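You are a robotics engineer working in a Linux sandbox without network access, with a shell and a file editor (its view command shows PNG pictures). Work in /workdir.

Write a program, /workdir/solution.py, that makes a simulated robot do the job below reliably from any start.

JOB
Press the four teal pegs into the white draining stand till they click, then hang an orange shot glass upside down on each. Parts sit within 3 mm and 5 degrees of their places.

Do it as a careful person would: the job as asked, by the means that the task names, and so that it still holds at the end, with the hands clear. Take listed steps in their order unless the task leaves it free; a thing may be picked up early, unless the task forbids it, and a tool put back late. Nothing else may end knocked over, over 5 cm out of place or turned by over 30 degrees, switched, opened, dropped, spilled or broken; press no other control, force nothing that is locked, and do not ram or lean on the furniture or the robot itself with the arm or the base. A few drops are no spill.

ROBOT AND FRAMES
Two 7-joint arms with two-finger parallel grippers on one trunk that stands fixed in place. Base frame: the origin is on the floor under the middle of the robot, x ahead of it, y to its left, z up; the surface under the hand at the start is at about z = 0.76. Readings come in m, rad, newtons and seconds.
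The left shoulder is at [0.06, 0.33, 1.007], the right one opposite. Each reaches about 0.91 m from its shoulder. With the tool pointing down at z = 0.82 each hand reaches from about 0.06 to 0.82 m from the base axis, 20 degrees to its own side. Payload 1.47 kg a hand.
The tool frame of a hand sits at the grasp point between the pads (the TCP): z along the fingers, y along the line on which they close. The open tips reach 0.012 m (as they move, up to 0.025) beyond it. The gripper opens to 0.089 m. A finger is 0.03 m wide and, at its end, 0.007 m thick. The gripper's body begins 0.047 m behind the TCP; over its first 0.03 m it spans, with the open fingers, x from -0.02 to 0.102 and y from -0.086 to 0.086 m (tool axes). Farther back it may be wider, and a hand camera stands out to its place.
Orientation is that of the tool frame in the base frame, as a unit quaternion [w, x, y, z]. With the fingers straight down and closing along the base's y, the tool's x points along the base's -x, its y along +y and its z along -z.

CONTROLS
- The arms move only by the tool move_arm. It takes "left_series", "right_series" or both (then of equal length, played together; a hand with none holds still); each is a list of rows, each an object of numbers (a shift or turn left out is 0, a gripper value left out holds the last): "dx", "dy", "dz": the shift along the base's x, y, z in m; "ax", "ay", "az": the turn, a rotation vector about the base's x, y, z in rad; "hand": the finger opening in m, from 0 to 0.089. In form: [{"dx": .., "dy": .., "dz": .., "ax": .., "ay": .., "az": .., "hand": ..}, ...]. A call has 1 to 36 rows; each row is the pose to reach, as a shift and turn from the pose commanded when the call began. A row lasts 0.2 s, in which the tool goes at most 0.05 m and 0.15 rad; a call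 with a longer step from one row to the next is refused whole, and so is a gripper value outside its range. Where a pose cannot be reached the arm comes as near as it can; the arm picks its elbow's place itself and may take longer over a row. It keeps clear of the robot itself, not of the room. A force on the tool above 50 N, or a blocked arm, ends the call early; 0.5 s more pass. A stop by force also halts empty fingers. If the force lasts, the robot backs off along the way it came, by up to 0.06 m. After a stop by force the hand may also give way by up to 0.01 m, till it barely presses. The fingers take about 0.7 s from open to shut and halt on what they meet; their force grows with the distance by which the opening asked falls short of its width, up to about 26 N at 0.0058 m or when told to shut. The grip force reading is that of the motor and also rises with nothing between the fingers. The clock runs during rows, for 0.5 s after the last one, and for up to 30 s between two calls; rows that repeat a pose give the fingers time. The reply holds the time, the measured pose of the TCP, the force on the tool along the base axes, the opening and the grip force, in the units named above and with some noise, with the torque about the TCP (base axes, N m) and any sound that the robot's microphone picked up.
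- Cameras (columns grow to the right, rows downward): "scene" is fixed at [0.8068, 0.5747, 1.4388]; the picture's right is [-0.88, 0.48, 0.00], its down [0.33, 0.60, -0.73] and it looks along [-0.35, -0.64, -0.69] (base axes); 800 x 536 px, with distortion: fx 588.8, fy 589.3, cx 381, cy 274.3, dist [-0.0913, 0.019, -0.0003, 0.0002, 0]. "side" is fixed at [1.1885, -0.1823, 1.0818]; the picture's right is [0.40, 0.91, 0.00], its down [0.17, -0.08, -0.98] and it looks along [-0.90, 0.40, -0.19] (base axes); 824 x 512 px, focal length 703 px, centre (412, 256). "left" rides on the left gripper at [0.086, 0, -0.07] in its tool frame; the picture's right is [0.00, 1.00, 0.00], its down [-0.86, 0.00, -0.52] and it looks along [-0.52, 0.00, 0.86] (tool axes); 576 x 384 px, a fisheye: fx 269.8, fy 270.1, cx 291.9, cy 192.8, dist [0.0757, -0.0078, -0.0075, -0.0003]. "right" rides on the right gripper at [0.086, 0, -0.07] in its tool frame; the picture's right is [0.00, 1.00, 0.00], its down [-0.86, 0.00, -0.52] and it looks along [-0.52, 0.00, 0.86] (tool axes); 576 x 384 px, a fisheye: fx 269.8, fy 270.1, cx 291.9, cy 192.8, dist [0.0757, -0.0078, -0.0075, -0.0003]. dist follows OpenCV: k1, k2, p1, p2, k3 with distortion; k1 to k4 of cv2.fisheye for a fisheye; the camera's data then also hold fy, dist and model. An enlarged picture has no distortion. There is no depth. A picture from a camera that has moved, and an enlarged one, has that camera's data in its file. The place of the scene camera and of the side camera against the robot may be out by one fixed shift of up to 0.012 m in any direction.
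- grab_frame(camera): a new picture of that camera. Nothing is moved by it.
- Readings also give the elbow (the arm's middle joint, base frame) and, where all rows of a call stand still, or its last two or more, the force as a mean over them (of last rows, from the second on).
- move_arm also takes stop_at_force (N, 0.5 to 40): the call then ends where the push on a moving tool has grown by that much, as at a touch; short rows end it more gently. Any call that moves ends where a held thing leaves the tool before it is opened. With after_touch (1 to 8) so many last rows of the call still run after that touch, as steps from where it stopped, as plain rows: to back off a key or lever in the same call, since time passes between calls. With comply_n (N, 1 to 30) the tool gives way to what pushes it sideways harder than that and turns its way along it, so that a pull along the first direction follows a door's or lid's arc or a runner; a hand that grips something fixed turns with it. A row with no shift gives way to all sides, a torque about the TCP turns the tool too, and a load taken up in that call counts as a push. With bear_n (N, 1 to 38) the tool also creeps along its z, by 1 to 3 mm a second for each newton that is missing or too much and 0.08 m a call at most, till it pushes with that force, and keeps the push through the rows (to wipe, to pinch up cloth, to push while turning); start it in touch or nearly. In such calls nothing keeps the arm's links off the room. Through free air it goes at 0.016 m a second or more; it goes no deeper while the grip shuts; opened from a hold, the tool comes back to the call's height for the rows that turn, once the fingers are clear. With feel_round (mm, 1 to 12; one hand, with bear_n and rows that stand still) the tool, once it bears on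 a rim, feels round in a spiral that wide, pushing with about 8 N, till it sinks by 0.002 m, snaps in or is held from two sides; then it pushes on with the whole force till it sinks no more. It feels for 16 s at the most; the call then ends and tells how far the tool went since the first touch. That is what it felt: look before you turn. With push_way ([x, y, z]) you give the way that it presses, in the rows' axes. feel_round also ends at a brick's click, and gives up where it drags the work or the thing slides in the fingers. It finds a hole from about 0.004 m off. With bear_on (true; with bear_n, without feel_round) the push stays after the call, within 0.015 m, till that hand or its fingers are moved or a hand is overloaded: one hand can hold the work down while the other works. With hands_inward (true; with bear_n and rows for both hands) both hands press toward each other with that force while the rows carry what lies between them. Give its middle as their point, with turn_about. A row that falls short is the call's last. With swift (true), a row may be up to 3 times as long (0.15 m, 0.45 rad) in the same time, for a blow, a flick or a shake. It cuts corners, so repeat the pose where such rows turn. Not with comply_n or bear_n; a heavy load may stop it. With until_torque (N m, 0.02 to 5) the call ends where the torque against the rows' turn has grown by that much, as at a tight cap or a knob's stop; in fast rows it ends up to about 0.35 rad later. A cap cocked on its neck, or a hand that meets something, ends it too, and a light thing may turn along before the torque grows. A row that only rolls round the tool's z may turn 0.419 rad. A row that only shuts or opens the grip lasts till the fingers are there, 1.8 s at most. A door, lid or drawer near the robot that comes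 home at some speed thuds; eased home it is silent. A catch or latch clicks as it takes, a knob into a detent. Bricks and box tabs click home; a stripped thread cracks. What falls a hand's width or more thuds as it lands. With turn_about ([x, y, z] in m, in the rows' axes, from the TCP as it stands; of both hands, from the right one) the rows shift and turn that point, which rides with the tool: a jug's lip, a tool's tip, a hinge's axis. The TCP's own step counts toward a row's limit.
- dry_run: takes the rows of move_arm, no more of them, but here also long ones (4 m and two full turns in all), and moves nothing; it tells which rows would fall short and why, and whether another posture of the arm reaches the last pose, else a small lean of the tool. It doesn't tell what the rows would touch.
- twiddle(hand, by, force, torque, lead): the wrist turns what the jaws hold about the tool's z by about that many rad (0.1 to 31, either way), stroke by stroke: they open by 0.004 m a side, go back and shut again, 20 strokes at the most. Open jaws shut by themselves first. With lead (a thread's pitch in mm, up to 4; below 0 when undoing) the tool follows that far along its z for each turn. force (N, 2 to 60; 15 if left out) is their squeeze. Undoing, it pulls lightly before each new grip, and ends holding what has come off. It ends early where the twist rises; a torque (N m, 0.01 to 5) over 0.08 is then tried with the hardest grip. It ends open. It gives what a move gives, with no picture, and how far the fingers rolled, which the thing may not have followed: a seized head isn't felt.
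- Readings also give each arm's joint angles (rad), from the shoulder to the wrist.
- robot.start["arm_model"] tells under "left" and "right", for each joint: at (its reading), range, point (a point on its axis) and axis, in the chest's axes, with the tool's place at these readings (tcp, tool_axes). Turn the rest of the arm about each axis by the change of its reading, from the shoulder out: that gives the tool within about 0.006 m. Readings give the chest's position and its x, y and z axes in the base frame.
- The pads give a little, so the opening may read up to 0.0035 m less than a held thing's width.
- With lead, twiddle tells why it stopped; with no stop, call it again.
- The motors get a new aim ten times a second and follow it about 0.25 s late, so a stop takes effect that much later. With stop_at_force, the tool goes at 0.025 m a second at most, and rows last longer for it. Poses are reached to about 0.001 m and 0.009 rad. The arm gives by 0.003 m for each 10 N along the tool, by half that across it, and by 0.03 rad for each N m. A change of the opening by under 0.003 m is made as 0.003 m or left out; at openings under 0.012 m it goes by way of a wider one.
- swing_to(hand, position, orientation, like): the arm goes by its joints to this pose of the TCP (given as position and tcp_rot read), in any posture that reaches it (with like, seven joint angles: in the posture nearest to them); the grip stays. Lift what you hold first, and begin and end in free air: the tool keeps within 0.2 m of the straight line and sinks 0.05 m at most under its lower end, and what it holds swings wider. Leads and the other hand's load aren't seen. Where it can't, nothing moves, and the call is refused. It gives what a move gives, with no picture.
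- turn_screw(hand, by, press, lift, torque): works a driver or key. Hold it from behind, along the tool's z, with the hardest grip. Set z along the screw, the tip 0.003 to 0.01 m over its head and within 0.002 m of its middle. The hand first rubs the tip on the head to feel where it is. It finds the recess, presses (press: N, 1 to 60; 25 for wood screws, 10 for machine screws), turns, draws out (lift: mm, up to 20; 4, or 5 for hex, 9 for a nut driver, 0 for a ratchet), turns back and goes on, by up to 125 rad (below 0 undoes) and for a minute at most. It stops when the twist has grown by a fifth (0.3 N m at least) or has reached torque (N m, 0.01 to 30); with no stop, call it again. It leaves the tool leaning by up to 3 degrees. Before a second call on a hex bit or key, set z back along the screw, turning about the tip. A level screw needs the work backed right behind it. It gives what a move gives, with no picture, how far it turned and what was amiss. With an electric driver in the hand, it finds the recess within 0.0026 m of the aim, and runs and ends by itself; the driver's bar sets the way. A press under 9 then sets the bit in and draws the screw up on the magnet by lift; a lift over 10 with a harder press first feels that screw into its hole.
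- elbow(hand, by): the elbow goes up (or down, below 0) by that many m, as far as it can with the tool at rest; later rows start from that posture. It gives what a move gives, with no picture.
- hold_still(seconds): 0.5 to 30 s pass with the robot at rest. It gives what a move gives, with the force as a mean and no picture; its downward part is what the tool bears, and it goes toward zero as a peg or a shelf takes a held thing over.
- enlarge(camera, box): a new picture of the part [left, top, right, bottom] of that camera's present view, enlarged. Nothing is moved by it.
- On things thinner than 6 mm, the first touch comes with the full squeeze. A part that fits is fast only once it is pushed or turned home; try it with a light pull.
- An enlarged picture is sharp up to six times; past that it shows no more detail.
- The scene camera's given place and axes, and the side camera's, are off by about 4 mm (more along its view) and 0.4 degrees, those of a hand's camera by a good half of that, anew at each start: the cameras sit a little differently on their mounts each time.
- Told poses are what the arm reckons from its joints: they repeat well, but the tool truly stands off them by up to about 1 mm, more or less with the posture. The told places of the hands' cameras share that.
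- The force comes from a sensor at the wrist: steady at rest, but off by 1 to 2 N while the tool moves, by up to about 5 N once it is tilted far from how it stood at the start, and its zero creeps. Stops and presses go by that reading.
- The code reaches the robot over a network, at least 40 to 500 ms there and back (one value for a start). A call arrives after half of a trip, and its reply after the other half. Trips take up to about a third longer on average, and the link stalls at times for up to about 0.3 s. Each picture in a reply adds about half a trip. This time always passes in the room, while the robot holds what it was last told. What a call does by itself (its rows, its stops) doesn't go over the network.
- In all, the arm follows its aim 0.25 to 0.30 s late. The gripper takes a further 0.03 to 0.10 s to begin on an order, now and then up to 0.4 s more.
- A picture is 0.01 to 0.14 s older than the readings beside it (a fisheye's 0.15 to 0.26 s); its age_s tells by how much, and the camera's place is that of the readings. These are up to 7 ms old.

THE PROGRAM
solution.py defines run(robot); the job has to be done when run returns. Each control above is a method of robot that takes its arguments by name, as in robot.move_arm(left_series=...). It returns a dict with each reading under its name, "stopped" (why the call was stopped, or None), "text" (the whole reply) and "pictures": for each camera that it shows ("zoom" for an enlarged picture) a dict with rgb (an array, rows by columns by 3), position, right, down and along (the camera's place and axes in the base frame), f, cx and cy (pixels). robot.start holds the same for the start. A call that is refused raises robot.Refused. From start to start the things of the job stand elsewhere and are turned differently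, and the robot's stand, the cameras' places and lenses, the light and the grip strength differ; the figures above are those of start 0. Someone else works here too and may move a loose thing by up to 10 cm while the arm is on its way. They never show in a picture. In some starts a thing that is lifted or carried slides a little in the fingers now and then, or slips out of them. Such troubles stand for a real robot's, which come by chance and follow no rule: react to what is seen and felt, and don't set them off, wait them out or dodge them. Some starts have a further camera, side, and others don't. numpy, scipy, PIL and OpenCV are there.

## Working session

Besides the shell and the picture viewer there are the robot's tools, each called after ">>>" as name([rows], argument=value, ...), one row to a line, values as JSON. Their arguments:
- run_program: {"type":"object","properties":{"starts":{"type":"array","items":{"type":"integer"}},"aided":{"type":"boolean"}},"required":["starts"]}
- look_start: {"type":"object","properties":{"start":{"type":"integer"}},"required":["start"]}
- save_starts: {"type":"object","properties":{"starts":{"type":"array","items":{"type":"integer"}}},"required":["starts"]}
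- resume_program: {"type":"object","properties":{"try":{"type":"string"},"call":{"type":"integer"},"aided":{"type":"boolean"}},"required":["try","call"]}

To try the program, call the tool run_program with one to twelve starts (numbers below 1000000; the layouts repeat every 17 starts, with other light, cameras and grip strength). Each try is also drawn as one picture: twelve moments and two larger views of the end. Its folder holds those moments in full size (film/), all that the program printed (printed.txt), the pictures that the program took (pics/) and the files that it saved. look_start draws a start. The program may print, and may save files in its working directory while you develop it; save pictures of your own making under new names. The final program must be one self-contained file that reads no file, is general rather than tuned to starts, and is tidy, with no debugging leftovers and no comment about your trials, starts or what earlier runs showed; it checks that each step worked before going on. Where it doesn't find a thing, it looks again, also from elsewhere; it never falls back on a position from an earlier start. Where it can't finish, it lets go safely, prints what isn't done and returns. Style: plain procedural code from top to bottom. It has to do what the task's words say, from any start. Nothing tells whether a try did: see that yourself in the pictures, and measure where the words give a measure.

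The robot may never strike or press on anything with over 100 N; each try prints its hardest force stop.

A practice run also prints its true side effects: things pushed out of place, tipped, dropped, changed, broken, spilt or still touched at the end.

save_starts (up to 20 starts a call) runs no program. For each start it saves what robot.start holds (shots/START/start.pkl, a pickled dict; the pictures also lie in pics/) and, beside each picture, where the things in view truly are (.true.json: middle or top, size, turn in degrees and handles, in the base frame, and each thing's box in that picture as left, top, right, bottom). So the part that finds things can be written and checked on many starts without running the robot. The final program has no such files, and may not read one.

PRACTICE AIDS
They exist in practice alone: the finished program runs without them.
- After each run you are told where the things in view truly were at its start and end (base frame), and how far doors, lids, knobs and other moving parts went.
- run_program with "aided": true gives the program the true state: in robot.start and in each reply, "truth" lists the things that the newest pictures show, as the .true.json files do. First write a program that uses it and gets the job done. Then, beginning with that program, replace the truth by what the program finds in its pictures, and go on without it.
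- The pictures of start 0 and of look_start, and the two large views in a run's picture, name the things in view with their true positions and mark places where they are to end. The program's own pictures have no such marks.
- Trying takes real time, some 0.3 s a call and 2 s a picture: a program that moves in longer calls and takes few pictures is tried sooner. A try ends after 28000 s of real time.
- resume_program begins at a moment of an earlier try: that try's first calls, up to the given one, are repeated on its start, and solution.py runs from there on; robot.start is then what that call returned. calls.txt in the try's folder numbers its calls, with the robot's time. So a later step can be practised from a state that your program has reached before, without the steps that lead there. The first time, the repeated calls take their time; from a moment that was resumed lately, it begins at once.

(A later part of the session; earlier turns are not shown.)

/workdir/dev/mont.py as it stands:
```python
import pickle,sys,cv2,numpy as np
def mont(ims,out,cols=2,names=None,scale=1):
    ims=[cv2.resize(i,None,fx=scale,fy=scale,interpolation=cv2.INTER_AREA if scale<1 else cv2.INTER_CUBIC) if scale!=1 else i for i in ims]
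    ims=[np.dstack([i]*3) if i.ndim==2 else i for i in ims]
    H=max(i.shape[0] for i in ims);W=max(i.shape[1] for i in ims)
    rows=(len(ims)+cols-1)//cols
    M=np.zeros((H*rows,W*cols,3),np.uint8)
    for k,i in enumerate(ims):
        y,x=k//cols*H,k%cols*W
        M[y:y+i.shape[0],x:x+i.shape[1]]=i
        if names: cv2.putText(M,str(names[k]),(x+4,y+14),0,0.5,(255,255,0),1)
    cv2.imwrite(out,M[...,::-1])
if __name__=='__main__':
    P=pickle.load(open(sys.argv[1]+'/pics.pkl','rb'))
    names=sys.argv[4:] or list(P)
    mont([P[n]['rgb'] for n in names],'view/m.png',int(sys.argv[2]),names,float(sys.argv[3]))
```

```bash
cd /workdir && cat src/2_vision.py
```

```text
# ---------------------------------------------------------------- pictures

def make_view(picture, hand, tool, width):
    """An enlarged picture of a hand's camera, with a mask of what the hand does not hide."""
    told = pose_of(picture["position"], np.c_[picture["right"], picture["down"], picture["along"]])
    view = {"rgb": np.asarray(picture["rgb"]), "hand": hand, "tool": tool, "told": told, "camera": told,
            "f": picture["f"], "centre": np.array([picture["cx"], picture["cy"]]), "maps": {}}
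    free = np.zeros(view["rgb"].shape[:2], np.uint8)
    free[3:-3, 3:-3] = 1
    for box in hand_boxes(width)[:11] + 0.002 * np.array([-1, 1] * 3):
        corners = project(view, place(tool, box_points(box, 1.0)))
        cv2.fillConvexPoly(free, cv2.convexHull(np.clip(corners, -2e4, 2e4).astype(np.int32)), 0)
    view["free"] = free
    return view


def remount(view, error):
    """Apply a camera's mounting error (shift and turn, in its own axes) to the view."""
    view["camera"] = view["told"] @ pose_of(error[:3], turn(error[3:]))
    return view


def project(view, points):
    p = local(view["camera"], points)
    return view["centre"] + view["f"] * p[..., :2] / np.maximum(p[..., 2:], 1e-3)


def sight_lines(view, pixels):
    p = (np.asarray(pixels, float) - view["centre"]) / view["f"]
    return np.concatenate([p, np.ones_like(p[..., :1])], -1) @ view["camera"][:3, :3].T


def pixel_values(image, pixels):
    """The image at the nearest pixels; the border's value outside it."""
    u = np.clip(np.rint(pixels[..., 0]), 0, image.shape[1] - 1).astype(int)
    v = np.clip(np.rint(pixels[..., 1]), 0, image.shape[0] - 1).astype(int)
    return image[v, u]


def shows(view, points):
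    return pixel_values(view["free"], project(view, points)) > 0


def tealness(view):
    r, g, b = cv2.split(cv2.GaussianBlur(view["rgb"].astype(np.float32), (0, 0), 0.8))
    return np.clip((np.minimum(g, b) - r) / (np.maximum(g, b) + 15), 0.06, 0.45)


def edge_map(view, sort, blur=0):
    """How clear and how directed the edges are: cosine and sine of twice their normal's angle, as bytes."""
    if (sort, blur) not in view["maps"]:
        if blur:
            edges = cv2.GaussianBlur(edge_map(view, sort), (0, 0), blur)
        else:
            image = tealness(view) if sort == "teal" else np.log(view["rgb"].astype(np.float32) + 20)
            image = cv2.GaussianBlur(image, (0, 0), 0.7 if sort == "sharp" else 1.0)
            gx, gy = (np.atleast_3d(cv2.Sobel(image, cv2.CV_32F, *d)) / 8 for d in ((1, 0), (0, 1)))
            tensor = np.dstack([(gx * gx - gy * gy).sum(2), (2 * gx * gy).sum(2), (gx * gx + gy * gy).sum(2)])
            tensor = cv2.GaussianBlur(tensor, (0, 0), 0.8 if sort == "sharp" else 1.2)
            least = {"faint": 0.008, "sharp": 0.04, "teal": 0.05}[sort]
            grain = max(4 * np.median(tensor[::4, ::4, 2]), least ** 2)
            edges = tensor[..., :2] / (tensor[..., 2:] + grain) * view["free"][..., None]
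            edges = np.rint(128 + 127 * edges).astype(np.uint8)
        view["maps"][sort, blur] = edges
    return view["maps"][sort, blur]


# ---------------------------------------------------------------- outlines and how they fit the pictures

def circle(centre, radius, count):
    """Rows of a point and the outline's direction there."""
    t = np.arange(count) * 2 * np.pi / count
    c, s = np.cos(t), np.sin(t)
    return np.c_[centre + radius * np.c_[c, s, 0 * t], -s, c, 0 * t]


def line(a, b, count):
    a, b = np.array(a), np.array(b)
    return np.c_[a + np.outer((np.arange(count) + 0.5) / count, b - a), np.tile(unit(b - a), (count, 1))]


def rectangle(x0, x1, y0, y1, z, spacing):
    corners = np.array([[x0, y0, z], [x1, y0, z], [x1, y1, z], [x0, y1, z]])
    return np.vstack([line(a, b, int(np.linalg.norm(b - a) / spacing)) for a, b in zip(corners, np.roll(corners, 1, 0))])


CURVES = {
    "board": np.vstack([rectangle(-BOARD_HALF[0], BOARD_HALF[0], -BOARD_HALF[1], BOARD_HALF[1], 0.0, 0.008),
                        rectangle(*STRIP[:4], STRIP[5], 0.008)]),
    "stand": np.vstack([circle(p, r, 20) for p in SOCKETS for r in (0.0051, 0.0123)]
                       + [rectangle(*TRAY[:4], TRAY[5], 0.006)]),
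    "socket": np.vstack([circle(0 * Z, 0.0051, 40), circle(0 * Z, 0.0123, 40)]),
    "peg": np.vstack([circle(0.0005 * Z, 0.0046, 12), circle(0.011 * Z, 0.0108, 48), circle(0.0138 * Z, 0.0108, 48),
                      circle(0.075 * Z, 0.0135, 48), circle(0.0795 * Z, 0.0135, 48), circle(0.081 * Z, 0.012, 48)]),
    "glass": np.vstack([circle(0 * Z, 0.0223, 48), circle(0.064 * Z, 0.0187, 32), circle(0.0565 * Z, 0.0187, 16)]),
}
FLANKS = {"peg": [(0.001, 0.0047, 0.011, 0.0047, 4), (0.014, 0.007, 0.07, 0.007, 20)],
          "glass": [(0.0, 0.0227, 0.064, 0.0187, 28)]}
PEG_PROFILE = np.array([(0.0, 0.0047), (0.0109, 0.0047), (0.011, 0.0108), (0.0138, 0.0108), (0.0139, 0.007),
                        (0.07, 0.007), (0.075, 0.0135), (0.0795, 0.0135), (0.081, 0.012)])


def outline(kind, pose, eye):
    """Points and directions of the thing's outline as seen from the eye, in the base frame."""
    eye = local(pose, eye)
    rows = [CURVES[kind]]
    for s0, r0, s1, r1, count in FLANKS.get(kind, ()):
        cosine = (r0 + (r1 - r0) / (s1 - s0) * (eye[2] - s0)) / (np.hypot(eye[0], eye[1]) + 1e-9)
        for sign in (-1, 1) if abs(cosine) < 1 else ():
            out = turn((np.arctan2(eye[1], eye[0]) + sign * np.arccos(cosine)) * Z) @ X
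            rows.append(line(r0 * out + s0 * Z, r1 * out + s1 * Z, count))
    rows = np.vstack(rows)
    if kind == "peg":
        sight = eye - rows[:, :3]
        sight /= np.linalg.norm(sight, axis=1, keepdims=True)
        p = rows[:, None, :3] + np.arange(-0.085, 0.085, 0.001)[:, None] * sight[:, None]
        radius = np.interp(p[..., 2], *PEG_PROFILE.T, left=0, right=0)
        rows = rows[(np.hypot(p[..., 0], p[..., 1]) > radius - 0.0002).all(1)]
    return place(pose, rows[:, :3]), rows[:, 3:] @ pose[:3, :3].T


def moved(kind, pose, twist):
    """The pose shifted by twist[:3] and turned about the thing's middle by twist[3:]."""
    centre, rotation = middle(kind, pose), turn(twist[3:])
    return pose_of(centre + twist[:3] + rotation @ (pose[:3, 3] - centre), rotation @ pose[:3, :3])


def freedom(shifts=(), turns=()):
    """The ways in which a fit may move a thing: vectors as long as the range to search."""
    return np.array([np.r_[v, 0, 0, 0] for v in shifts] + [np.r_[0, 0, 0, v] for v in turns])


def on_table(shift, degrees=0.0):
    return freedom([shift * X, shift * Y], [np.radians(degrees) * Z] if degrees else [])


def any_way(pose, shift, degrees):
    return freedom(shift * np.eye(3), np.radians(degrees) * pose[:3, :2].T)


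def agreement(views, kind, pose, sort, ways, trials):
    """For each trial (a mix of the ways) how well edges lie along the outline, and how much of it is in view."""
    total, count = np.zeros(len(trials)), 0
    for view in views:
        points, directions = outline(kind, pose, view["camera"][:3, 3])
        seen = shows(view, points)
        if seen.sum() < 5:
            continue
        count += seen.mean()
        points, directions = points[seen], directions[seen]
        pixels = project(view, points)
        tangent = project(view, points + 1e-4 * directions) - pixels
        twice = 2 * np.arctan2(tangent[:, 0], -tangent[:, 1])
        arms = points - middle(kind, pose)
        slopes = np.array([project(view, points + 0.1 * (w[:3] + np.cross(w[3:], arms))) - pixels for w in ways]) * 10
        offsets = (trials @ slopes.reshape(len(ways), -1)).reshape(len(trials), -1, 2)
        spread = np.abs(offsets[:40]).mean()
        edges = edge_map(view, sort, 0 if spread < 2.5 else 2 if spread < 7 else 5)
        found = cv2.remap(edges, (pixels + offsets).astype(np.float32), None, cv2.INTER_LINEAR, borderValue=(128, 128))
        normals = np.c_[np.cos(twice), np.sin(twice)].ravel()
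        total += (found.reshape(len(trials), -1) - 128.0) @ normals / 127 / len(seen)
    return total / max(count, 0.3), count


def match(views, kind, pose, sort):
    """How well the thing at this pose agrees with the views (up to 1), and in how many views' worth it lies."""
    score, count = agreement(views, kind, pose, sort, on_table(0.001), np.zeros((1, 2)))
    return score[0], count


def fit(views, kind, pose, sort, ways, rounds=6):
    """Move the thing in the given ways till its outline lies on the edges; gives the pose and its match."""
    random = np.random.default_rng(0)
    for k in range(rounds):
        trials = random.uniform(-1, 1, (30 * len(ways) ** 2, len(ways))) * 0.6 ** k
        trials[0] = 0
        score, _ = agreement(views, kind, pose, sort, ways, trials)
        best = np.argsort(-score)[:len(ways)]
        near = np.abs(trials[best] - trials[best[0]]).max(1) < 0.6 ** (k + 1)
        pose = moved(kind, pose, trials[best[near]].mean(0) @ ways)
    return pose, match(views, kind, pose, sort)[0]


def best_views(views, kind, pose, count=7):
    """The views that show most of the thing, the nearer ones first."""
    points = place(pose, CURVES[kind][::3, :3])
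    worth = [shows(v, points).mean() - np.linalg.norm(v["camera"][:3, 3] - pose[:3, 3]) for v in views]
    return [views[i] for i in np.argsort(worth)[::-1][:count] if shows(views[i], points).any()]


# ---------------------------------------------------------------- finding things

AREA = np.array([[0.2, -0.6], [1.0, 0.65]])


def likely_places(views, kind, rest, height, headings, cell, count):
    """Slide and turn the outline of the thing, resting as in `rest`, over the edges on the plane at `height`."""
    size = tuple(int(n) for n in (AREA[1] - AREA[0]) / cell)
    summed, weight = np.zeros(size[::-1], np.complex64), np.zeros(size[::-1], np.float32)
    for view in views:
        camera = view["camera"]
        plane = camera[:3, :3].T @ np.c_[cell * X, cell * Y, np.r_[AREA[0], height] - camera[:3, 3]]
        to_pixels = np.c_[np.diag([view["f"], view["f"], 0])[:, :2], np.r_[view["centre"], 1]] @ plane
        edges, free = (cv2.warpPerspective(image, to_pixels, size, flags=cv2.INTER_LINEAR | cv2.WARP_INVERSE_MAP)
                       for image in (edge_map(view, "faint", 2), view["free"]))
        free = cv2.erode(free, np.ones((3, 3)))
        edges = (edges.astype(np.float32) - 128) / 127
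        summed += free * (edges[..., 0] - 1j * edges[..., 1]) * np.exp(2j * np.arctan2(camera[1, 0], camera[0, 0]))
        weight += free
    summed /= weight + 0.7
    parts = np.ascontiguousarray(summed.real), np.ascontiguousarray(summed.imag)
    best, best_heading = np.full(size[::-1], -1.0), np.zeros(size[::-1])
    for heading in headings:
        pose = moved(kind, rest, np.r_[0, 0, 0, np.radians(heading) * Z])
        points, directions = outline(kind, pose, middle(kind, pose) + 10 * Z)
        near = np.abs(points[:, 2] - height) < 0.014
        cells = np.rint((points[near] - middle(kind, pose))[:, :2] / cell).astype(int)
        twice = 2 * np.arctan2(directions[near, 0], -directions[near, 1])
        half, score = np.abs(cells).max(), 0
        for part, share in zip(parts, (np.cos(twice), np.sin(twice))):
            kernel = np.zeros((2 * half + 1, 2 * half + 1), np.float32)
            np.add.at(kernel, (cells[:, 1] + half, cells[:, 0] + half), share / len(share))
            score = score + cv2.filter2D(part, -1, kernel, borderType=cv2.BORDER_CONSTANT)
        best_heading[score > best] = heading
        best = np.maximum(best, score)
    rows, columns = np.nonzero(best == maximum_filter(best, int(0.02 / cell)))
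    poses = []
    for i in np.argsort(-best[rows, columns])[:count]:
        shift = AREA[0] + cell * np.array([columns[i], rows[i]]) - middle(kind, rest)[:2]
        poses.append(moved(kind, rest, np.r_[shift, 0, np.radians(best_heading[rows[i], columns[i]]) * Z]))
    return poses


def find_flat(views, kind, height, headings):
    """The board or the stand: its pose and its match."""
    guesses = likely_places(views, kind, pose_of(height * Z), height, headings, 0.003, 3)
    return max((fit(views, kind, pose, "faint", on_table(0.005, 2.5)) for pose in guesses), key=lambda f: f[1])


def camera_errors(views, stand):
    """Both cameras' mounting errors, from where the sockets show in views from many sides."""
    sightings = []
    for view, socket in itertools.product(views, SOCKETS):
        pose = pose_of(place(stand, socket))
        if shows(view, place(pose, CURVES["socket"][:, :3])).all():
            pose, score = fit([view], "socket", pose, "sharp", on_table(0.006), 8)
            if score > 0.25:
                sightings.append((view, socket, project(view, pose[:3, 3])))

    def misses(guess):
        pose = moved("stand", stand, np.r_[guess[12:14], 0, guess[14] * Z])
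        out = [guess[:12] / np.tile([0.002] * 3 + [0.004] * 3, 2)]
        for view, socket, pixel in sightings:
            error = guess[6 * HANDS.index(view["hand"]):][:6]
            out.append((project(remount(dict(view), error), place(pose, socket)) - pixel) / 1.5)
        return np.concatenate(out)

    solved = least_squares(misses, np.zeros(15), loss="soft_l1", x_scale=0.001).x
    return {"left": solved[:6], "right": solved[6:12]}


def peg_cores(views):
    """Points that lie deep inside something teal in the views that show them."""
    points, depths = [np.zeros((0, 3))], []
    for view in views:
        teal = cv2.morphologyEx((tealness(view) > 0.22).astype(np.uint8), cv2.MORPH_CLOSE, np.ones((5, 5)))
        depth = cv2.distanceTransform(teal | (1 - view["free"]), cv2.DIST_L2, 5) * teal / view["f"]
        depths.append(depth)
        eye = view["camera"][:3, 3]
        rows, columns = np.nonzero(depth[::4, ::4] * (eye[2] - TABLE) > 0.0045)
        sight = sight_lines(view, 4 * np.c_[columns, rows])
        for z in np.arange(TABLE + 0.008, TABLE + 0.105, 0.002):
            points.append(eye + sight * (z - eye[2]) / sight[:, 2:])
    cells = np.rint((np.vstack(points) + 4) / 0.002).astype(np.int64)
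    points = cells[np.unique(cells @ [1, 2 ** 14, 2 ** 28], return_index=True)[1]] * 0.002 - 4
    votes = {}
    for view, depth in zip(views, depths):
        pixels = project(view, points)
        seen = pixel_values(view["free"], pixels) > 0
        deep = pixel_values(depth, pixels) * local(view["camera"], points)[:, 2] > 0.004
        eye = tuple(view["told"][:3, 3].round(2))
        votes[eye] = np.maximum(votes.get(eye, 0), seen * (1 + deep))
    yes, no = (sum(v == mark for v in votes.values()) for mark in (2, 1))
    return points[(yes >= 2) & (no <= yes // 4)]


def find_pegs(views):
    points, random, pegs = peg_cores(views), np.random.default_rng(0), []
    for _ in range(12):
        if len(points) < 40:
            break
        best = np.zeros(len(points), bool)
        for a in points[random.integers(len(points), size=150)]:
            gap = np.linalg.norm(points - a, axis=1)
            partners = points[(gap > 0.025) & (gap < 0.07)]
            if len(partners):
                b = partners[random.integers(len(partners))]
                p = local(along((a + b) / 2, b - a), points)
                core = (np.hypot(p[:, 0], p[:, 1]) < 0.004) & (np.abs(p[:, 2]) < 0.05)
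                best = core if core.sum() > best.sum() else best
        if best.sum() < 30:
            break
        centre = points[best].mean(0)
        axis = np.linalg.svd(points[best] - centre, full_matrices=False)[2][0]
        fits = []
        for up in (axis, -axis):
            pose = along(centre + up * (((points[best] - centre) @ up).max() - 0.078), up)
            ways = np.vstack([any_way(pose, 0.003, 5), freedom([0.007 * up])])
            fits.append(fit(best_views(views, "peg", pose), "peg", pose, "teal", ways, 7))
        pose, score = max(fits, key=lambda f: f[1])
        taken = best
        if score > 0.2:
            pegs.append({"kind": "peg", "pose": pose, "score": score})
            taken = best | (solid_distance(local(pose, points), CYLINDERS["peg"]) < 0.005)
        points = points[~taken]
    return pegs


def find_glasses(views):
    rests = []
    for floor in (BOARD_TOP, TABLE):
        rests += [(along((floor + 0.064) * Z, -Z), floor + 0.064, [0], 6),
                  (along(floor * Z, Z), floor + 0.064, [0], 2),
                  (along((floor + 0.023) * Z, [1, 0, -0.0625]), floor + 0.021, range(0, 180, 6), 6)]
    found = []
    for rest, height, headings, count in rests:
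        lying = len(headings) > 1
        for pose in likely_places(views, "glass", rest, height, headings, 0.0015, count):
            near = best_views(views, "glass", pose)
            for start in [pose] + lying * [moved("glass", pose, np.r_[0, 0, 0, np.pi * Z])]:
                pose, score = fit(near, "glass", start, "faint", on_table(0.005, 8 * lying), 5)
                found.append({"kind": "glass", "pose": pose, "score": score, "count": match(near, "glass", pose, "faint")[1]})
    glasses = []
    for glass in sorted(found, key=lambda g: -g["score"]):
        if all(np.linalg.norm(middle("glass", glass["pose"]) - middle("glass", g["pose"])) > 0.038 for g in glasses):
            glasses.append(glass)
    return glasses
```

```bash
cd /workdir && cat dev/base.py && cat dev/lib.py && cat dev/t6.py && cat dev/data.py
```

```text
import numpy as np, cv2, pickle, time
from scipy.spatial.transform import Rotation as Rot
np.set_printoptions(precision=4, suppress=True, linewidth=170)
UP=np.array([0,0,1.])
def unit(v):
    v=np.asarray(v,float); return v/np.linalg.norm(v)
def rotm(v): return Rot.from_rotvec(v).as_matrix()
def rotv(M): return Rot.from_matrix(M).as_rotvec()
def q2m(q): return Rot.from_quat([q[1],q[2],q[3],q[0]]).as_matrix()
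def m2q(M):
    x,y,z,w=Rot.from_matrix(M).as_quat(); return [float(w),float(x),float(y),float(z)]
def tool(yaw,tilt):
    """camera on top / far side; tool leans by tilt toward yaw (deg)"""
    return rotm([0,0,np.radians(yaw)])@rotm([0,-np.radians(tilt),0])@np.diag([1.,-1,-1])
def project(pic,P):
    P=np.asarray(P,float)-np.asarray(pic['position'])
    x,y,z=P@np.asarray(pic['right']),P@np.asarray(pic['down']),P@np.asarray(pic['along'])
    m=pic.get('model'); d=pic.get('dist')
    if m=='fisheye':
        r=np.hypot(x,y)+1e-12; t=np.arctan2(r,z); t2=t*t
        s=t*(1+t2*(d[0]+t2*(d[1]+t2*(d[2]+t2*d[3]))))/r; u,v=x*s,y*s
    else:
        u,v=x/z,y/z
        if m=='radial':
            r2=u*u+v*v; k=1+r2*(d[0]+r2*(d[1]+r2*d[4]))
            u,v=u*k+2*d[2]*u*v+d[3]*(r2+2*u*u), v*k+d[2]*(r2+2*v*v)+2*d[3]*u*v
    return np.stack([pic['cx']+pic['f']*u,pic['cy']+pic.get('fy',pic['f'])*v],-1)
S={}
LOG=[]
def note(r,tag=''):
    S['r']=r; LOG.append((tag,r)); return r
def pose(h): return np.array(S['r'][h+'_position']),q2m(S['r'][h+'_tcp_rot'])
def rows_to(h,p,R,step=0.04,turn=0.13,n=None,hand=None):
    p0,R0=S.get(h) or pose(h); d=np.asarray(p)-p0; w=rotv(R@R0.T)
    n=n or max(1,int(np.ceil(max(np.linalg.norm(d)/step,np.linalg.norm(w)/turn))))
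    rows=[dict(zip(('dx','dy','dz','ax','ay','az'),map(float,np.r_[d,w]*(i+1)/n))) for i in range(n)]
    if hand is not None:
        for x in rows: x['hand']=hand
    return rows
def go(robot,h,p,R=None,step=0.04,turn=0.13,hand=None,**k):
    if R is None: R=pose(h)[1]
    r=note(robot.move_arm(**{h+'_series':rows_to(h,p,R,step,turn,hand=hand)},**k),'go')
    p1,R1=pose(h); S[h]=None if (r['stopped'] or 'bear_n' in k) else (np.array(p),R)
    if S.get('v',1): print('go',h,np.asarray(p),'err',((p1-p)*1000).round(1),np.degrees(rotv(R1@R.T)).round(1),'F',r[h+'_force'],extra(r))
    return r
def swing(robot,h,p,R,like=None):
    k={} if like is None else {'like':[float(x) for x in like]}
    r=note(robot.swing_to(hand=h,position=[float(x) for x in p],orientation=m2q(R),**k),'swing')
    p1,R1=pose(h); S[h]=(np.array(p),R)
    print('swing',h,np.asarray(p),'err',(p1-p)*1000,np.degrees(rotv(R1@R.T)),r['stopped'],'t',r['time_s'],r[h+'_joint angles'])
    return r
def grip(robot,h,w):
    r=note(robot.move_arm(**{h+'_series':[{'hand':w}]}),'grip')
    print('grip',h,w,r[h+'_width'],r[h+'_grasp_force']); return r
PICS={}
def frame(robot,c,name=None):
    r=robot.grab_frame(camera=c); p=r['pictures'][c]; p['truth']=r.get('truth'); p['state']={k:v for k,v in S['r'].items() if k not in('pictures','text')}
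    PICS[name or f'f{len(PICS)}']=p; return p
def zoom(robot,c,pic,P,half,name=None):
    u,v=project(pic,P); H,W=pic['rgb'].shape[:2]
    box=[int(max(0,u-half*1.5)),int(max(0,v-half)),int(min(W,u+half*1.5)),int(min(H,v+half))]
    r=robot.enlarge(camera=c,box=box); p=r['pictures']['zoom']; p['truth']=r.get('truth'); p['box']=box; p['state']={k:v for k,v in S['r'].items() if k not in('pictures','text')}
    name=name or f'z{len(PICS)}'; PICS[name]=p; print(name,box,p['rgb'].shape,p['f'],p['cx'],p['cy']); return p
def dump():
    pickle.dump(PICS,open('pics.pkl','wb'))
def rays(pic,uv):
    uv=np.asarray(uv,float); x=(uv[...,0]-pic['cx'])/pic['f']; y=(uv[...,1]-pic['cy'])/pic.get('fy',pic['f'])
    m=pic.get('model'); d=pic.get('dist'); z=np.ones_like(x)
    if m=='fisheye':
        r=np.hypot(x,y)+1e-12; t=r.copy()
        for _ in range(12):
            t2=t*t; t=r/(1+t2*(d[0]+t2*(d[1]+t2*(d[2]+t2*d[3]))))
        x,y,z=x/r*np.sin(t),y/r*np.sin(t),np.cos(t)
    elif m=='radial':
        x0,y0=x,y
        for _ in range(10):
            r2=x*x+y*y; k=1+r2*(d[0]+r2*d[1]); x,y=x0/k,y0/k
    return x[...,None]*pic['right']+y[...,None]*pic['down']+z[...,None]*pic['along']
def on_plane(pic,uv,z):
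    D=rays(pic,uv); return pic['position']+D*((z-pic['position'][2])/D[...,2])[...,None]
def HT(p,R):
    T=np.eye(4); T[:3,:3]=R; T[:3,3]=p; return T
def arm_fk(arm,q):
    q=np.atleast_2d(q); n=len(q)
    R=np.tile(np.eye(3),(n,1,1)); t=np.zeros((n,3)); pts=[]; axs=[]
    for j in range(7):
        a,p=arm['axis'][j],arm['point'][j]
        pts.append(R@p+t); axs.append(R@a)
        d=(q[:,j]-arm['at'][j])[:,None,None]; K=arm['K'][j]
        R=R@(np.eye(3)+np.sin(d)*K+(1-np.cos(d))*(K@K)); t=pts[-1]-R@p
    return R@arm['tcp']+t,R@arm['rot'],np.stack(pts,1),np.stack(axs,1)
def load_arm(start,h):
    m=start['arm_model'][h]; c=np.array(start['chest position'])
    ax=np.array(m['axis']); ax/=np.linalg.norm(ax,axis=1)[:,None]
    return dict(at=np.array(m['at']),lo=np.array(m['range'])[:,0],hi=np.array(m['range'])[:,1],axis=ax,point=np.array(m['point'])+c,
      tcp=np.array(m['tcp'])+c,rot=Rot.from_matrix(np.array(m['tool_axes']).T).as_matrix(),K=[np.cross(np.eye(3),a) for a in ax])
def arm_ik(arm,T,q0,it=60):
    T=np.asarray(T).reshape(-1,4,4); q=np.array(np.broadcast_to(q0,(len(T),7)),float); lo,hi=arm['lo']+0.08,arm['hi']-0.08
    for k in range(it):
        p,R,pts,axs=arm_fk(arm,q)
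        e=np.c_[T[:,:3,3]-p,0.25*Rot.from_matrix(T[:,:3,:3]@R.transpose(0,2,1)).as_rotvec()]
        J=np.concatenate([np.cross(axs,p[:,None]-pts),0.25*axs],2).transpose(0,2,1)
        dq=(J.transpose(0,2,1)@np.linalg.solve(J@J.transpose(0,2,1)+4e-4*np.eye(6),e[...,None]))[...,0]
        dq*=np.minimum(1,0.35/(np.abs(dq).max(1,keepdims=True)+1e-9))
        q=np.clip(q+dq,lo,hi)
    return q,np.linalg.norm(e,axis=1)
def grasp(s,alpha,psi,side=1,depth=0.012):
    R=tool(psi,alpha)
    if side<0: R=R@np.diag([-1.,-1,1])
    return HT(np.array([0,0,s])-depth*R[:,2],R)
def frame_of(p,a,spin=0):
    a=unit(a); x=unit(np.cross([0,1,0],a)) if abs(a[1])<0.9 else unit(np.cross(a,[0,0,1]))
    return HT(p,np.c_[x,np.cross(a,x),a]@rotm([0,0,np.radians(spin)]))
def back(T,d): return HT(T[:3,3]-d*T[:3,2],T[:3,:3])
def up(T,d): return HT(T[:3,3]+d*UP,T[:3,:3])
def goT(robot,h,T,**k): return go(robot,h,T[:3,3],T[:3,:3],**k)
def swingT(robot,h,T,like=None): return swing(robot,h,T[:3,3],T[:3,:3],like)
def seeds(h):
    return np.array([[0.3,0.2,0,1.8,r,b,j7] for r,b in[(0,0.8),(1.4,1.3),(-1.4,1.3)] for j7 in(-2,0,2)])

def extra(r): return [l for l in r['text'].split('\n') if not l.startswith(('left_','right_','chest','time_s','left joints','right joints'))]
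def cur(h): return HT(*pose(h))
def truth(robot,name,near=None,cam='scene'):
    r=robot.grab_frame(camera=cam)
    L=[t for t in r['truth'] if name in t['name']]
    if near is not None: L=sorted(L,key=lambda t:np.linalg.norm(np.array(t['centre'])-near))[:1]
    print('TRUTH',[(t['centre'],t['tilt'],t['yaw'],t['foot_top_z']) for t in L],[(t['centre'],t['yaw']) for t in r['truth'] if 'stand' in t['name']])
import glob,pickle,time,sys
for _f in sorted(glob.glob('src/*.py')): exec(compile(open(_f).read(),_f,'exec'))
np.set_printoptions(precision=4, suppress=True, linewidth=170)
exec(open('dev/data.py').read())
def q2m(q): return Rotation.from_quat([q[1],q[2],q[3],q[0]]).as_matrix()
def old_view(p,h=None):
    h=h or p['hand']; s=p['state']
    return make_view(p,h,pose_of(s[h+'_position'],q2m(s[h+'_tcp_rot'])),s[h+'_width'])
def draw(view,items,scale=1):
    im=view['rgb'].copy()
    if scale!=1: im=cv2.resize(im,None,fx=scale,fy=scale,interpolation=cv2.INTER_CUBIC)
    for kind,pose,*c in items:
        pts,_=outline(kind,pose,view['camera'][:3,3])
        for u,v in (project(view,pts)+0.5)*scale-0.5:
            if 0<=u<im.shape[1] and 0<=v<im.shape[0]: cv2.circle(im,(int(round(u)),int(round(v))),1,c[0] if c else (255,0,255),-1)
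    return im
exec(open('dev/lib.py').read())
for s in map(int,sys.argv[1:]):
    P,tr=survey(s); t0=time.time()
    views=[old_view(p) for n,p in P.items() if '_' in n]
    st,sc=find_flat(views,'stand',SOCKET_TOP,range(-90,90,3)); err=camera_errors(views,st)
    for v in views: remount(v,err[v['hand']])
    st,sc2=fit(views,'stand',st,'sharp',on_table(0.003,1))
    bd,sb=find_flat(views,'board',BOARD_TOP,range(-180,180,3)); t1=time.time()
    T={t['name']:np.array(t['centre']) for t in tr}
    print('==',s,'stand',((st[:3,3]-T['white draining stand'])[:2]*1000).round(1),round(np.degrees(turn_of(st[:3,:3])[2]),1),round(sc,2),round(sc2,2),'board',((bd[:3,3]-T['grey work board'])[:2]*1000).round(1),round(np.degrees(turn_of(bd[:3,:3])[2]),1),round(sb,2),'err',(err['left']*1000).round(1),(err['right']*1000).round(1))
    pegs=find_pegs(views); t2=time.time(); gl=find_glasses(views); t3=time.time()
    for name,L in(('teal peg',pegs),('orange shot glass',gl[:7])):
        out=[]
        for g in L:
            m=middle(g['kind'],g['pose']); t=min((t for t in tr if t['name']==name),key=lambda t:np.linalg.norm(m-t['centre']))
            d=(m-t['centre'])*1000; tilt=angle(g['pose'][:3,2]*(1 if g['kind']=='peg' else -1),Z)
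            out.append(f"{g['score']:.2f}"+(f"{d.round().astype(int)}t{tilt:.0f}/{t['tilt']}" if np.linalg.norm(d)<20 else f"FALSE{m.round(2)}t{tilt:.0f}n{g.get('count',0):.1f}"))
        print('  ',' '.join(out))
    print('   time %.1f %.1f %.1f'%(t1-t0,t2-t1,t3-t2))
import glob,json
def survey(s):
    d=glob.glob(f'runs/00[67]_start{s}')[0]
    P=pickle.load(open(d+'/pics.pkl','rb'))
    tr={}
    for p in P.values():
        for t in p['truth']: tr[(t['name'],tuple(t['centre']))]=t
    return P,list(tr.values())
def axis_of(t):
    # own z axis of the thing; for lying things sign unknown
    return t['tilt'],t['yaw']
exec(open('dev/mont.py').read().split("if __name__")[0])
```

```bash
cd /workdir && cat dev/e5.py dev/e4.py dev/e3.py dev/t2.py; cat dev/summ.py; python3 dev/summ.py 0 3 5 12 | cut -c1-220; nproc; free -g
```

```text
def run(robot):
    note(robot.start); S['v']=0
    sd=robot.start['pictures']['side']
    go(robot,'right',[0.36,-0.36,1.05])
    h='left'
    sx,sy=0.765,0.08
    if abs(sd['position'][0]-1.1885)<1e-3:
        swing(robot,h,[0.62,0.12,1.06],tool(-28,0),[0.3,0.3,0,1.7,0,1,0]); grip(robot,h,0.022)
        zoom(robot,'side',sd,[0.62,0.12,1.08],55,'ff')
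        go(robot,h,[0.62,0.12,1.06],tool(62,0)); zoom(robot,'side',sd,[0.62,0.12,1.08],55,'fs')
        go(robot,h,[0.62,0.12,1.06],tool(-20,30))
        zoom(robot,'side',sd,[0.669,0.118,0.81],55,'peg')
    for y,ys in((0.118,0.194),(0.042,0.118)):
        yaw=-20
        G=grasp(0.0765,30,yaw)
        T=HT([0.669,y,0.771],np.eye(3))@G
        goT(robot,h,up(T,0.12)); grip(robot,h,0.045)
        goT(robot,h,up(T,0.04)); goT(robot,h,T,step=0.01)
        grip(robot,h,0.0)
        goT(robot,h,up(T,0.02),step=0.005); goT(robot,h,up(T,0.10))
        c=np.array([sx,ys,0.789])
        T=HT(c,np.eye(3))@G
        goT(robot,h,up(T,0.09)); goT(robot,h,HT(T[:3,3]+[-0.025,0.009,0.02],T[:3,:3])); p=frame(robot,h,f'ins{y}'); zoom(robot,h,p,c+[-0.01,0,0.01],70,f'insz{y}')
        goT(robot,h,up(T,0.004)); p=frame(robot,h,f'inb{y}'); zoom(robot,h,p,c+[0,0,0.03],55,f'inbz{y}')
        for k in range(3):
            r=goT(robot,h,up(T,-0.014),step=0.002,stop_at_force=6); print('depth',pose(h)[0]-T[:3,3],r[h+'_force'])
            if pose(h)[0][2]<T[2,3]-0.008: break
        truth(robot,'peg',c,h)
        grip(robot,h,0.045); go(robot,h,pose(h)[0]+[0,0,0.04]); grip(robot,h,0.0); S[h]=None
        R=tool(yaw,30); head=c+[0,0,0.0715]
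        tip=head-R@[-0.0135,0,0.0245]
        go(robot,h,tip+[0,0,0.008],R);go(robot,h,tip+[0,0,0.008],R)
        r=go(robot,h,tip-[0,0,0.006],R,step=0.002,stop_at_force=3); print('touch',pose(h)[0]-tip)
        if y==0.118: zoom(robot,'side',sd,head,45,'press'); zoom(robot,'side',sd,c,45,'boss')
        cp,cR=pose(h)
        for k in range(30):
            p1,R1=pose(h)
            cp=cp+np.r_[(tip-p1)[:2]*0.8,-0.0015]; cR=rotm(0.8*rotv(R@R1.T))@cR
            r=go(robot,h,cp,cR); print(k,((pose(h)[0]-tip)*1000).round(1),((cp-tip)*1000).round(1),r[h+'_force'],extra(r))
            if r[h+'_force'][2]>40 or 'snap' in r['text']: break
        truth(robot,'peg',c,h)
        go(robot,h,tip+[0,0,0.01],R,step=0.004); go(robot,h,tip+[0,0,0.08],R); print(pose(h)[0]-tip); truth(robot,'peg',c,h)
    dump()
def zbox(robot,c,box,name):
    r=robot.enlarge(camera=c,box=box); p=r['pictures']['zoom']; p['truth']=r.get('truth'); p['box']=box; p['hand']=c; p['state']={k:v for k,v in S['r'].items() if k not in('pictures','text')}
    PICS[name]=p
def run(robot):
    note(robot.start); S['v']=0
    btn=[t for t in robot.start['truth'] if 'button' in t['name']][0]['centre']
    sx,sy=btn[0]+0.171,btn[1]-0.365
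    print(sx,sy)
    go(robot,'right',[0.36,-0.36,1.05])
    for h,sg in(('left',1),('right',-1)):
        for k,(dx,dy,yaw) in enumerate({'left':[(-0.31,0.17,0),(-0.14,0.20,-25),(-0.12,0.02,-30)],'right':[(-0.31,-0.05,0),(-0.12,-0.12,25)]}[h]):
            R=tool(yaw,31); p=np.array([sx+dx,sy+dy,1.10])-R@[0.086,0,-0.07]
            if k==0: swing(robot,h,p,R,[0.3,0,0,2,0,0.5,0])
            else: go(robot,h,p,R)
            frame(robot,h,f'{h}{k}')['hand']=h
            for j,b in enumerate(([110,10,300,200],[284,10,474,200],[197,140,387,330])): zbox(robot,h,b,f'{h}{k}_{j}')
        if h=='left': go(robot,h,[0.40,0.40,1.05],tool(0,10))
    dump()
def run(robot):
    note(robot.start)
    sc=robot.start['pictures']['scene']
    for h,y,off in(('right',-0.134,[0,0,0]),('right',-0.058,[0.002,0,0]),('left',0.094,[0,0.002,0]),('left',0.018,[-0.003,0,0])):
        print('=====',h,y,off)
        G=grasp(0.0765,30,19 if h=='right' else -22)
        T=HT([0.619,y,0.771],np.eye(3))@G
        S['v']=0
        swingT(robot,h,up(T,0.12),[0.3,0.5,0,1.7,0,0.5,0]); grip(robot,h,0.045)
        goT(robot,h,up(T,0.04)); goT(robot,h,T,step=0.01)
        grip(robot,h,0.0)
        goT(robot,h,up(T,0.02),step=0.005); goT(robot,h,up(T,0.05))
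        c=np.array([0.715,y,0.789])
        T=HT(c+off,np.eye(3))@G
        goT(robot,h,up(T,0.03));S['v']=1; goT(robot,h,up(T,0.004)); truth(robot,'peg',c)
        r=goT(robot,h,up(T,-0.016),step=0.002,stop_at_force=6); truth(robot,'peg',c)
        if pose(h)[0][2]>T[2,3]-0.004:
            r=note(robot.move_arm(**{h+'_series':[{}]*3},bear_n=10,feel_round=4,push_way=[0,0,-1])); S[h]=None
            print(extra(r),pose(h)[0]-T[:3,3],r[h+'_force']); truth(robot,'peg',c)
        if y in(-0.134,0.094):
            for k in range(25):
                S.setdefault(h,None); p0,R0=S[h] or pose(h)
                r=go(robot,h,p0-[0,0,0.0007],R0); print('     z',pose(h)[0][2]-T[2,3])
                if r[h+'_force'][2]>38 or 'click' in r['text']: break
        else:
            for F in(20,30,38):
                r=note(robot.move_arm(**{h+'_series':[{}]*6},bear_n=F,push_way=[0,0,-1])); S[h]=None
                print(F,extra(r),pose(h)[0]-T[:3,3],r[h+'_force'])
                if 'click' in r['text']: break
        truth(robot,'peg',c); zoom(robot,'side',robot.start['pictures']['side'],c+[0,0,0.01],40)
        grip(robot,h,0.045); goT(robot,h,up(T,0.12)); truth(robot,'peg',c)
        if y==-0.058: swing(robot,h,[0.45,-0.25,1.0],tool(0,10))
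    dump()
exec(open('dev/base.py').read())
st=pickle.load(open('shots/7/start.pkl','rb'))
arms={h:load_arm(st,h) for h in('left','right')}
res=[]
for dpsi in(90,-90,180):
  GA=grasp(0.010,160,0,-1); GB=grasp(0.052,30,dpsi)
  O=[];par=[]
  for yaw in(-130,-110,-90,-70,-50):
   for el in(-30,0,30):
    for spin in range(0,360,30):
      a=[np.cos(np.radians(yaw))*np.cos(np.radians(el)),np.sin(np.radians(yaw))*np.cos(np.radians(el)),np.sin(np.radians(el))]
      O.append(frame_of(np.array([0.48,0,0.93])-0.032*np.array(a),a,spin)); par.append((dpsi,yaw,el,spin))
  O=np.array(O); out={}
  for h,G in(('left',GA),('right',GB)):
    T=O@G; sd=seeds(h); q,e=arm_ik(arms[h],np.repeat(T,len(sd),0),np.tile(sd,(len(T),1)))
    c=np.linalg.norm((q-[0.3,0.2,0,1.8,0,0.8,0])*[1,1,1,1,.7,1,.6],axis=1)+100*(e>1e-3)
    c=c.reshape(len(T),-1); k=c.argmin(1); q=q.reshape(len(T),-1,7)[np.arange(len(T)),k]
    out[h]=(c.min(1),q,T)
  tot=out['left'][0]+out['right'][0]
  for i in np.argsort(tot)[:5]:
    print(par[i],round(tot[i],2)); 
    for h in out: print('   ',h,out[h][1][i].round(2),'z',out[h][2][i][:3,2].round(2),'x',out[h][2][i][:3,0].round(2))
import json,glob,pickle,sys
for s in map(int,sys.argv[1:]):
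    d=pickle.load(open(f'shots/{s}/start.pkl','rb'))
    print('==',s,list(d['pictures']),d['left_position'],d['right_position'],d['chest position'], d['pictures']['scene']['position'])
    seen={}
    for f in glob.glob(f'shots/{s}/pics/*.true.json'):
        for t in json.load(open(f))['things']:
            seen[(t['name'],tuple(t['centre']))]=t
    for k in sorted(seen):
        t=seen[k];print('  ',k[0],k[1],t.get('size'),t.get('yaw'),t.get('tilt'))
== 0 ['scene', 'right', 'left', 'side'] [0.3842, 0.2574, 1.0737] [0.3858, -0.0691, 1.0981] [0.0, 0.0002, 1.0071] [0.8068 0.5747 1.4388]
   kitchen scale tare button (0.594, 0.445, 0.779) None None None
   orange shot glass (0.482, 0.243, 0.781) [0.046, 0.046, 0.064] 80.0 87
   orange shot glass (0.503, 0.169, 0.781) [0.046, 0.046, 0.064] -94.0 86
   orange shot glass (0.595, -0.034, 0.801) [0.046, 0.046, 0.064] -90.0 0
   orange shot glass (0.595, 0.042, 0.801) [0.046, 0.046, 0.064] -90.0 0
   teal peg (0.669, -0.034, 0.811) [0.027, 0.027, 0.081] -90.0 0
   teal peg (0.669, 0.042, 0.811) [0.027, 0.027, 0.081] -90.0 0
   teal peg (0.669, 0.118, 0.811) [0.027, 0.027, 0.081] -90.0 0
   teal peg (0.692, 0.24, 0.777) [0.027, 0.027, 0.081] 41.0 96
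== 3 ['scene', 'right', 'left', 'side'] [0.4187, 0.1976, 1.0252] [0.4223, -0.1901, 1.0246] [-0.0001, -0.0001, 1.007] [1.1126 0.1488 1.3016]
   grey work board (0.64, -0.07, 0.771) [0.32, 0.27, 0.022] -90.0 0
   kitchen scale (0.63, 0.35, 0.769) [0.17, 0.22, 0.018] -90.0 0
   kitchen scale tare button (0.544, 0.295, 0.779) None None None
   orange shot glass (0.545, -0.184, 0.801) [0.046, 0.046, 0.064] -90.0 0
   orange shot glass (0.545, -0.108, 0.801) [0.046, 0.046, 0.064] -90.0 0
   orange shot glass (0.545, -0.032, 0.801) [0.046, 0.046, 0.064] -90.0 0
   orange shot glass (0.545, 0.044, 0.801) [0.046, 0.046, 0.064] -90.0 0
   teal peg (0.619, -0.184, 0.811) [0.027, 0.027, 0.081] -90.0 0
   teal peg (0.619, -0.108, 0.811) [0.027, 0.027, 0.081] -90.0 0
   teal peg (0.65, -0.057, 0.781) [0.027, 0.027, 0.081] 96.0 88
   teal peg (0.664, 0.135, 0.772) [0.027, 0.027, 0.081] 10.0 88
   white draining stand (0.715, -0.07, 0.779) [0.304, 0.084, 0.02] -90.0 0
== 5 ['scene', 'right', 'left', 'side'] [0.4028, 0.2275, 1.0988] [0.3848, -0.0742, 1.1094] [0.0, 0.0001, 1.0069] [ 0.7243 -0.2989  1.5361]
   grey work board (0.64, 0.03, 0.771) [0.32, 0.27, 0.022] -90.0 0
   kitchen scale tare button (0.544, 0.395, 0.779) None None None
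   orange shot glass (0.507, 0.171, 0.801) [0.046, 0.046, 0.064] 153.0 0
   orange shot glass (0.524, 0.085, 0.801) [0.046, 0.046, 0.064] -169.0 0
   orange shot glass (0.545, -0.084, 0.801) [0.046, 0.046, 0.064] -90.0 0
   orange shot glass (0.545, -0.008, 0.801) [0.046, 0.046, 0.064] -90.0 0
   teal peg (0.617, 0.175, 0.781) [0.027, 0.027, 0.081] 170.0 88
   teal peg (0.619, -0.084, 0.811) [0.027, 0.027, 0.081] -90.0 0
   teal peg (0.619, -0.008, 0.811) [0.027, 0.027, 0.081] -90.0 0
   teal peg (0.619, 0.068, 0.811) [0.027, 0.027, 0.081] -90.0 0
== 12 ['scene', 'right', 'left', 'side'] [0.4223, 0.188, 1.0646] [0.4262, -0.1805, 1.0325] [0.0001, -0.0001, 1.0069] [1.0528 0.1992 1.3802]
   grey work board (0.64, -0.02, 0.771) [0.32, 0.27, 0.022] -90.0 0
   kitchen scale (0.63, 0.4, 0.769) [0.17, 0.22, 0.018] -90.0 0
   kitchen scale tare button (0.544, 0.345, 0.779) None None None
   orange shot glass (0.448, 0.078, 0.781) [0.046, 0.046, 0.064] 82.0 86
   orange shot glass (0.545, -0.134, 0.801) [0.046, 0.046, 0.064] -90.0 0
   orange shot glass (0.545, -0.058, 0.801) [0.046, 0.046, 0.064] -90.0 0
   orange shot glass (0.545, 0.018, 0.801) [0.046, 0.046, 0.064] -90.0 0
   teal peg (0.619, -0.134, 0.811) [0.027, 0.027, 0.081] -90.0 0
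   teal peg (0.619, -0.058, 0.811) [0.027, 0.027, 0.081] -90.0 0
   teal peg (0.661, 0.194, 0.772) [0.027, 0.027, 0.081] 49.0 88
   teal peg (0.665, 0.062, 0.79) [0.027, 0.027, 0.081] -89.0 90
   white draining stand (0.715, -0.02, 0.779) [0.304, 0.084, 0.02] -90.0 0
2
               total        used        free      shared  buff/cache   available
Mem:               3           0           3           0           0           3
Swap:              0           0           0
```

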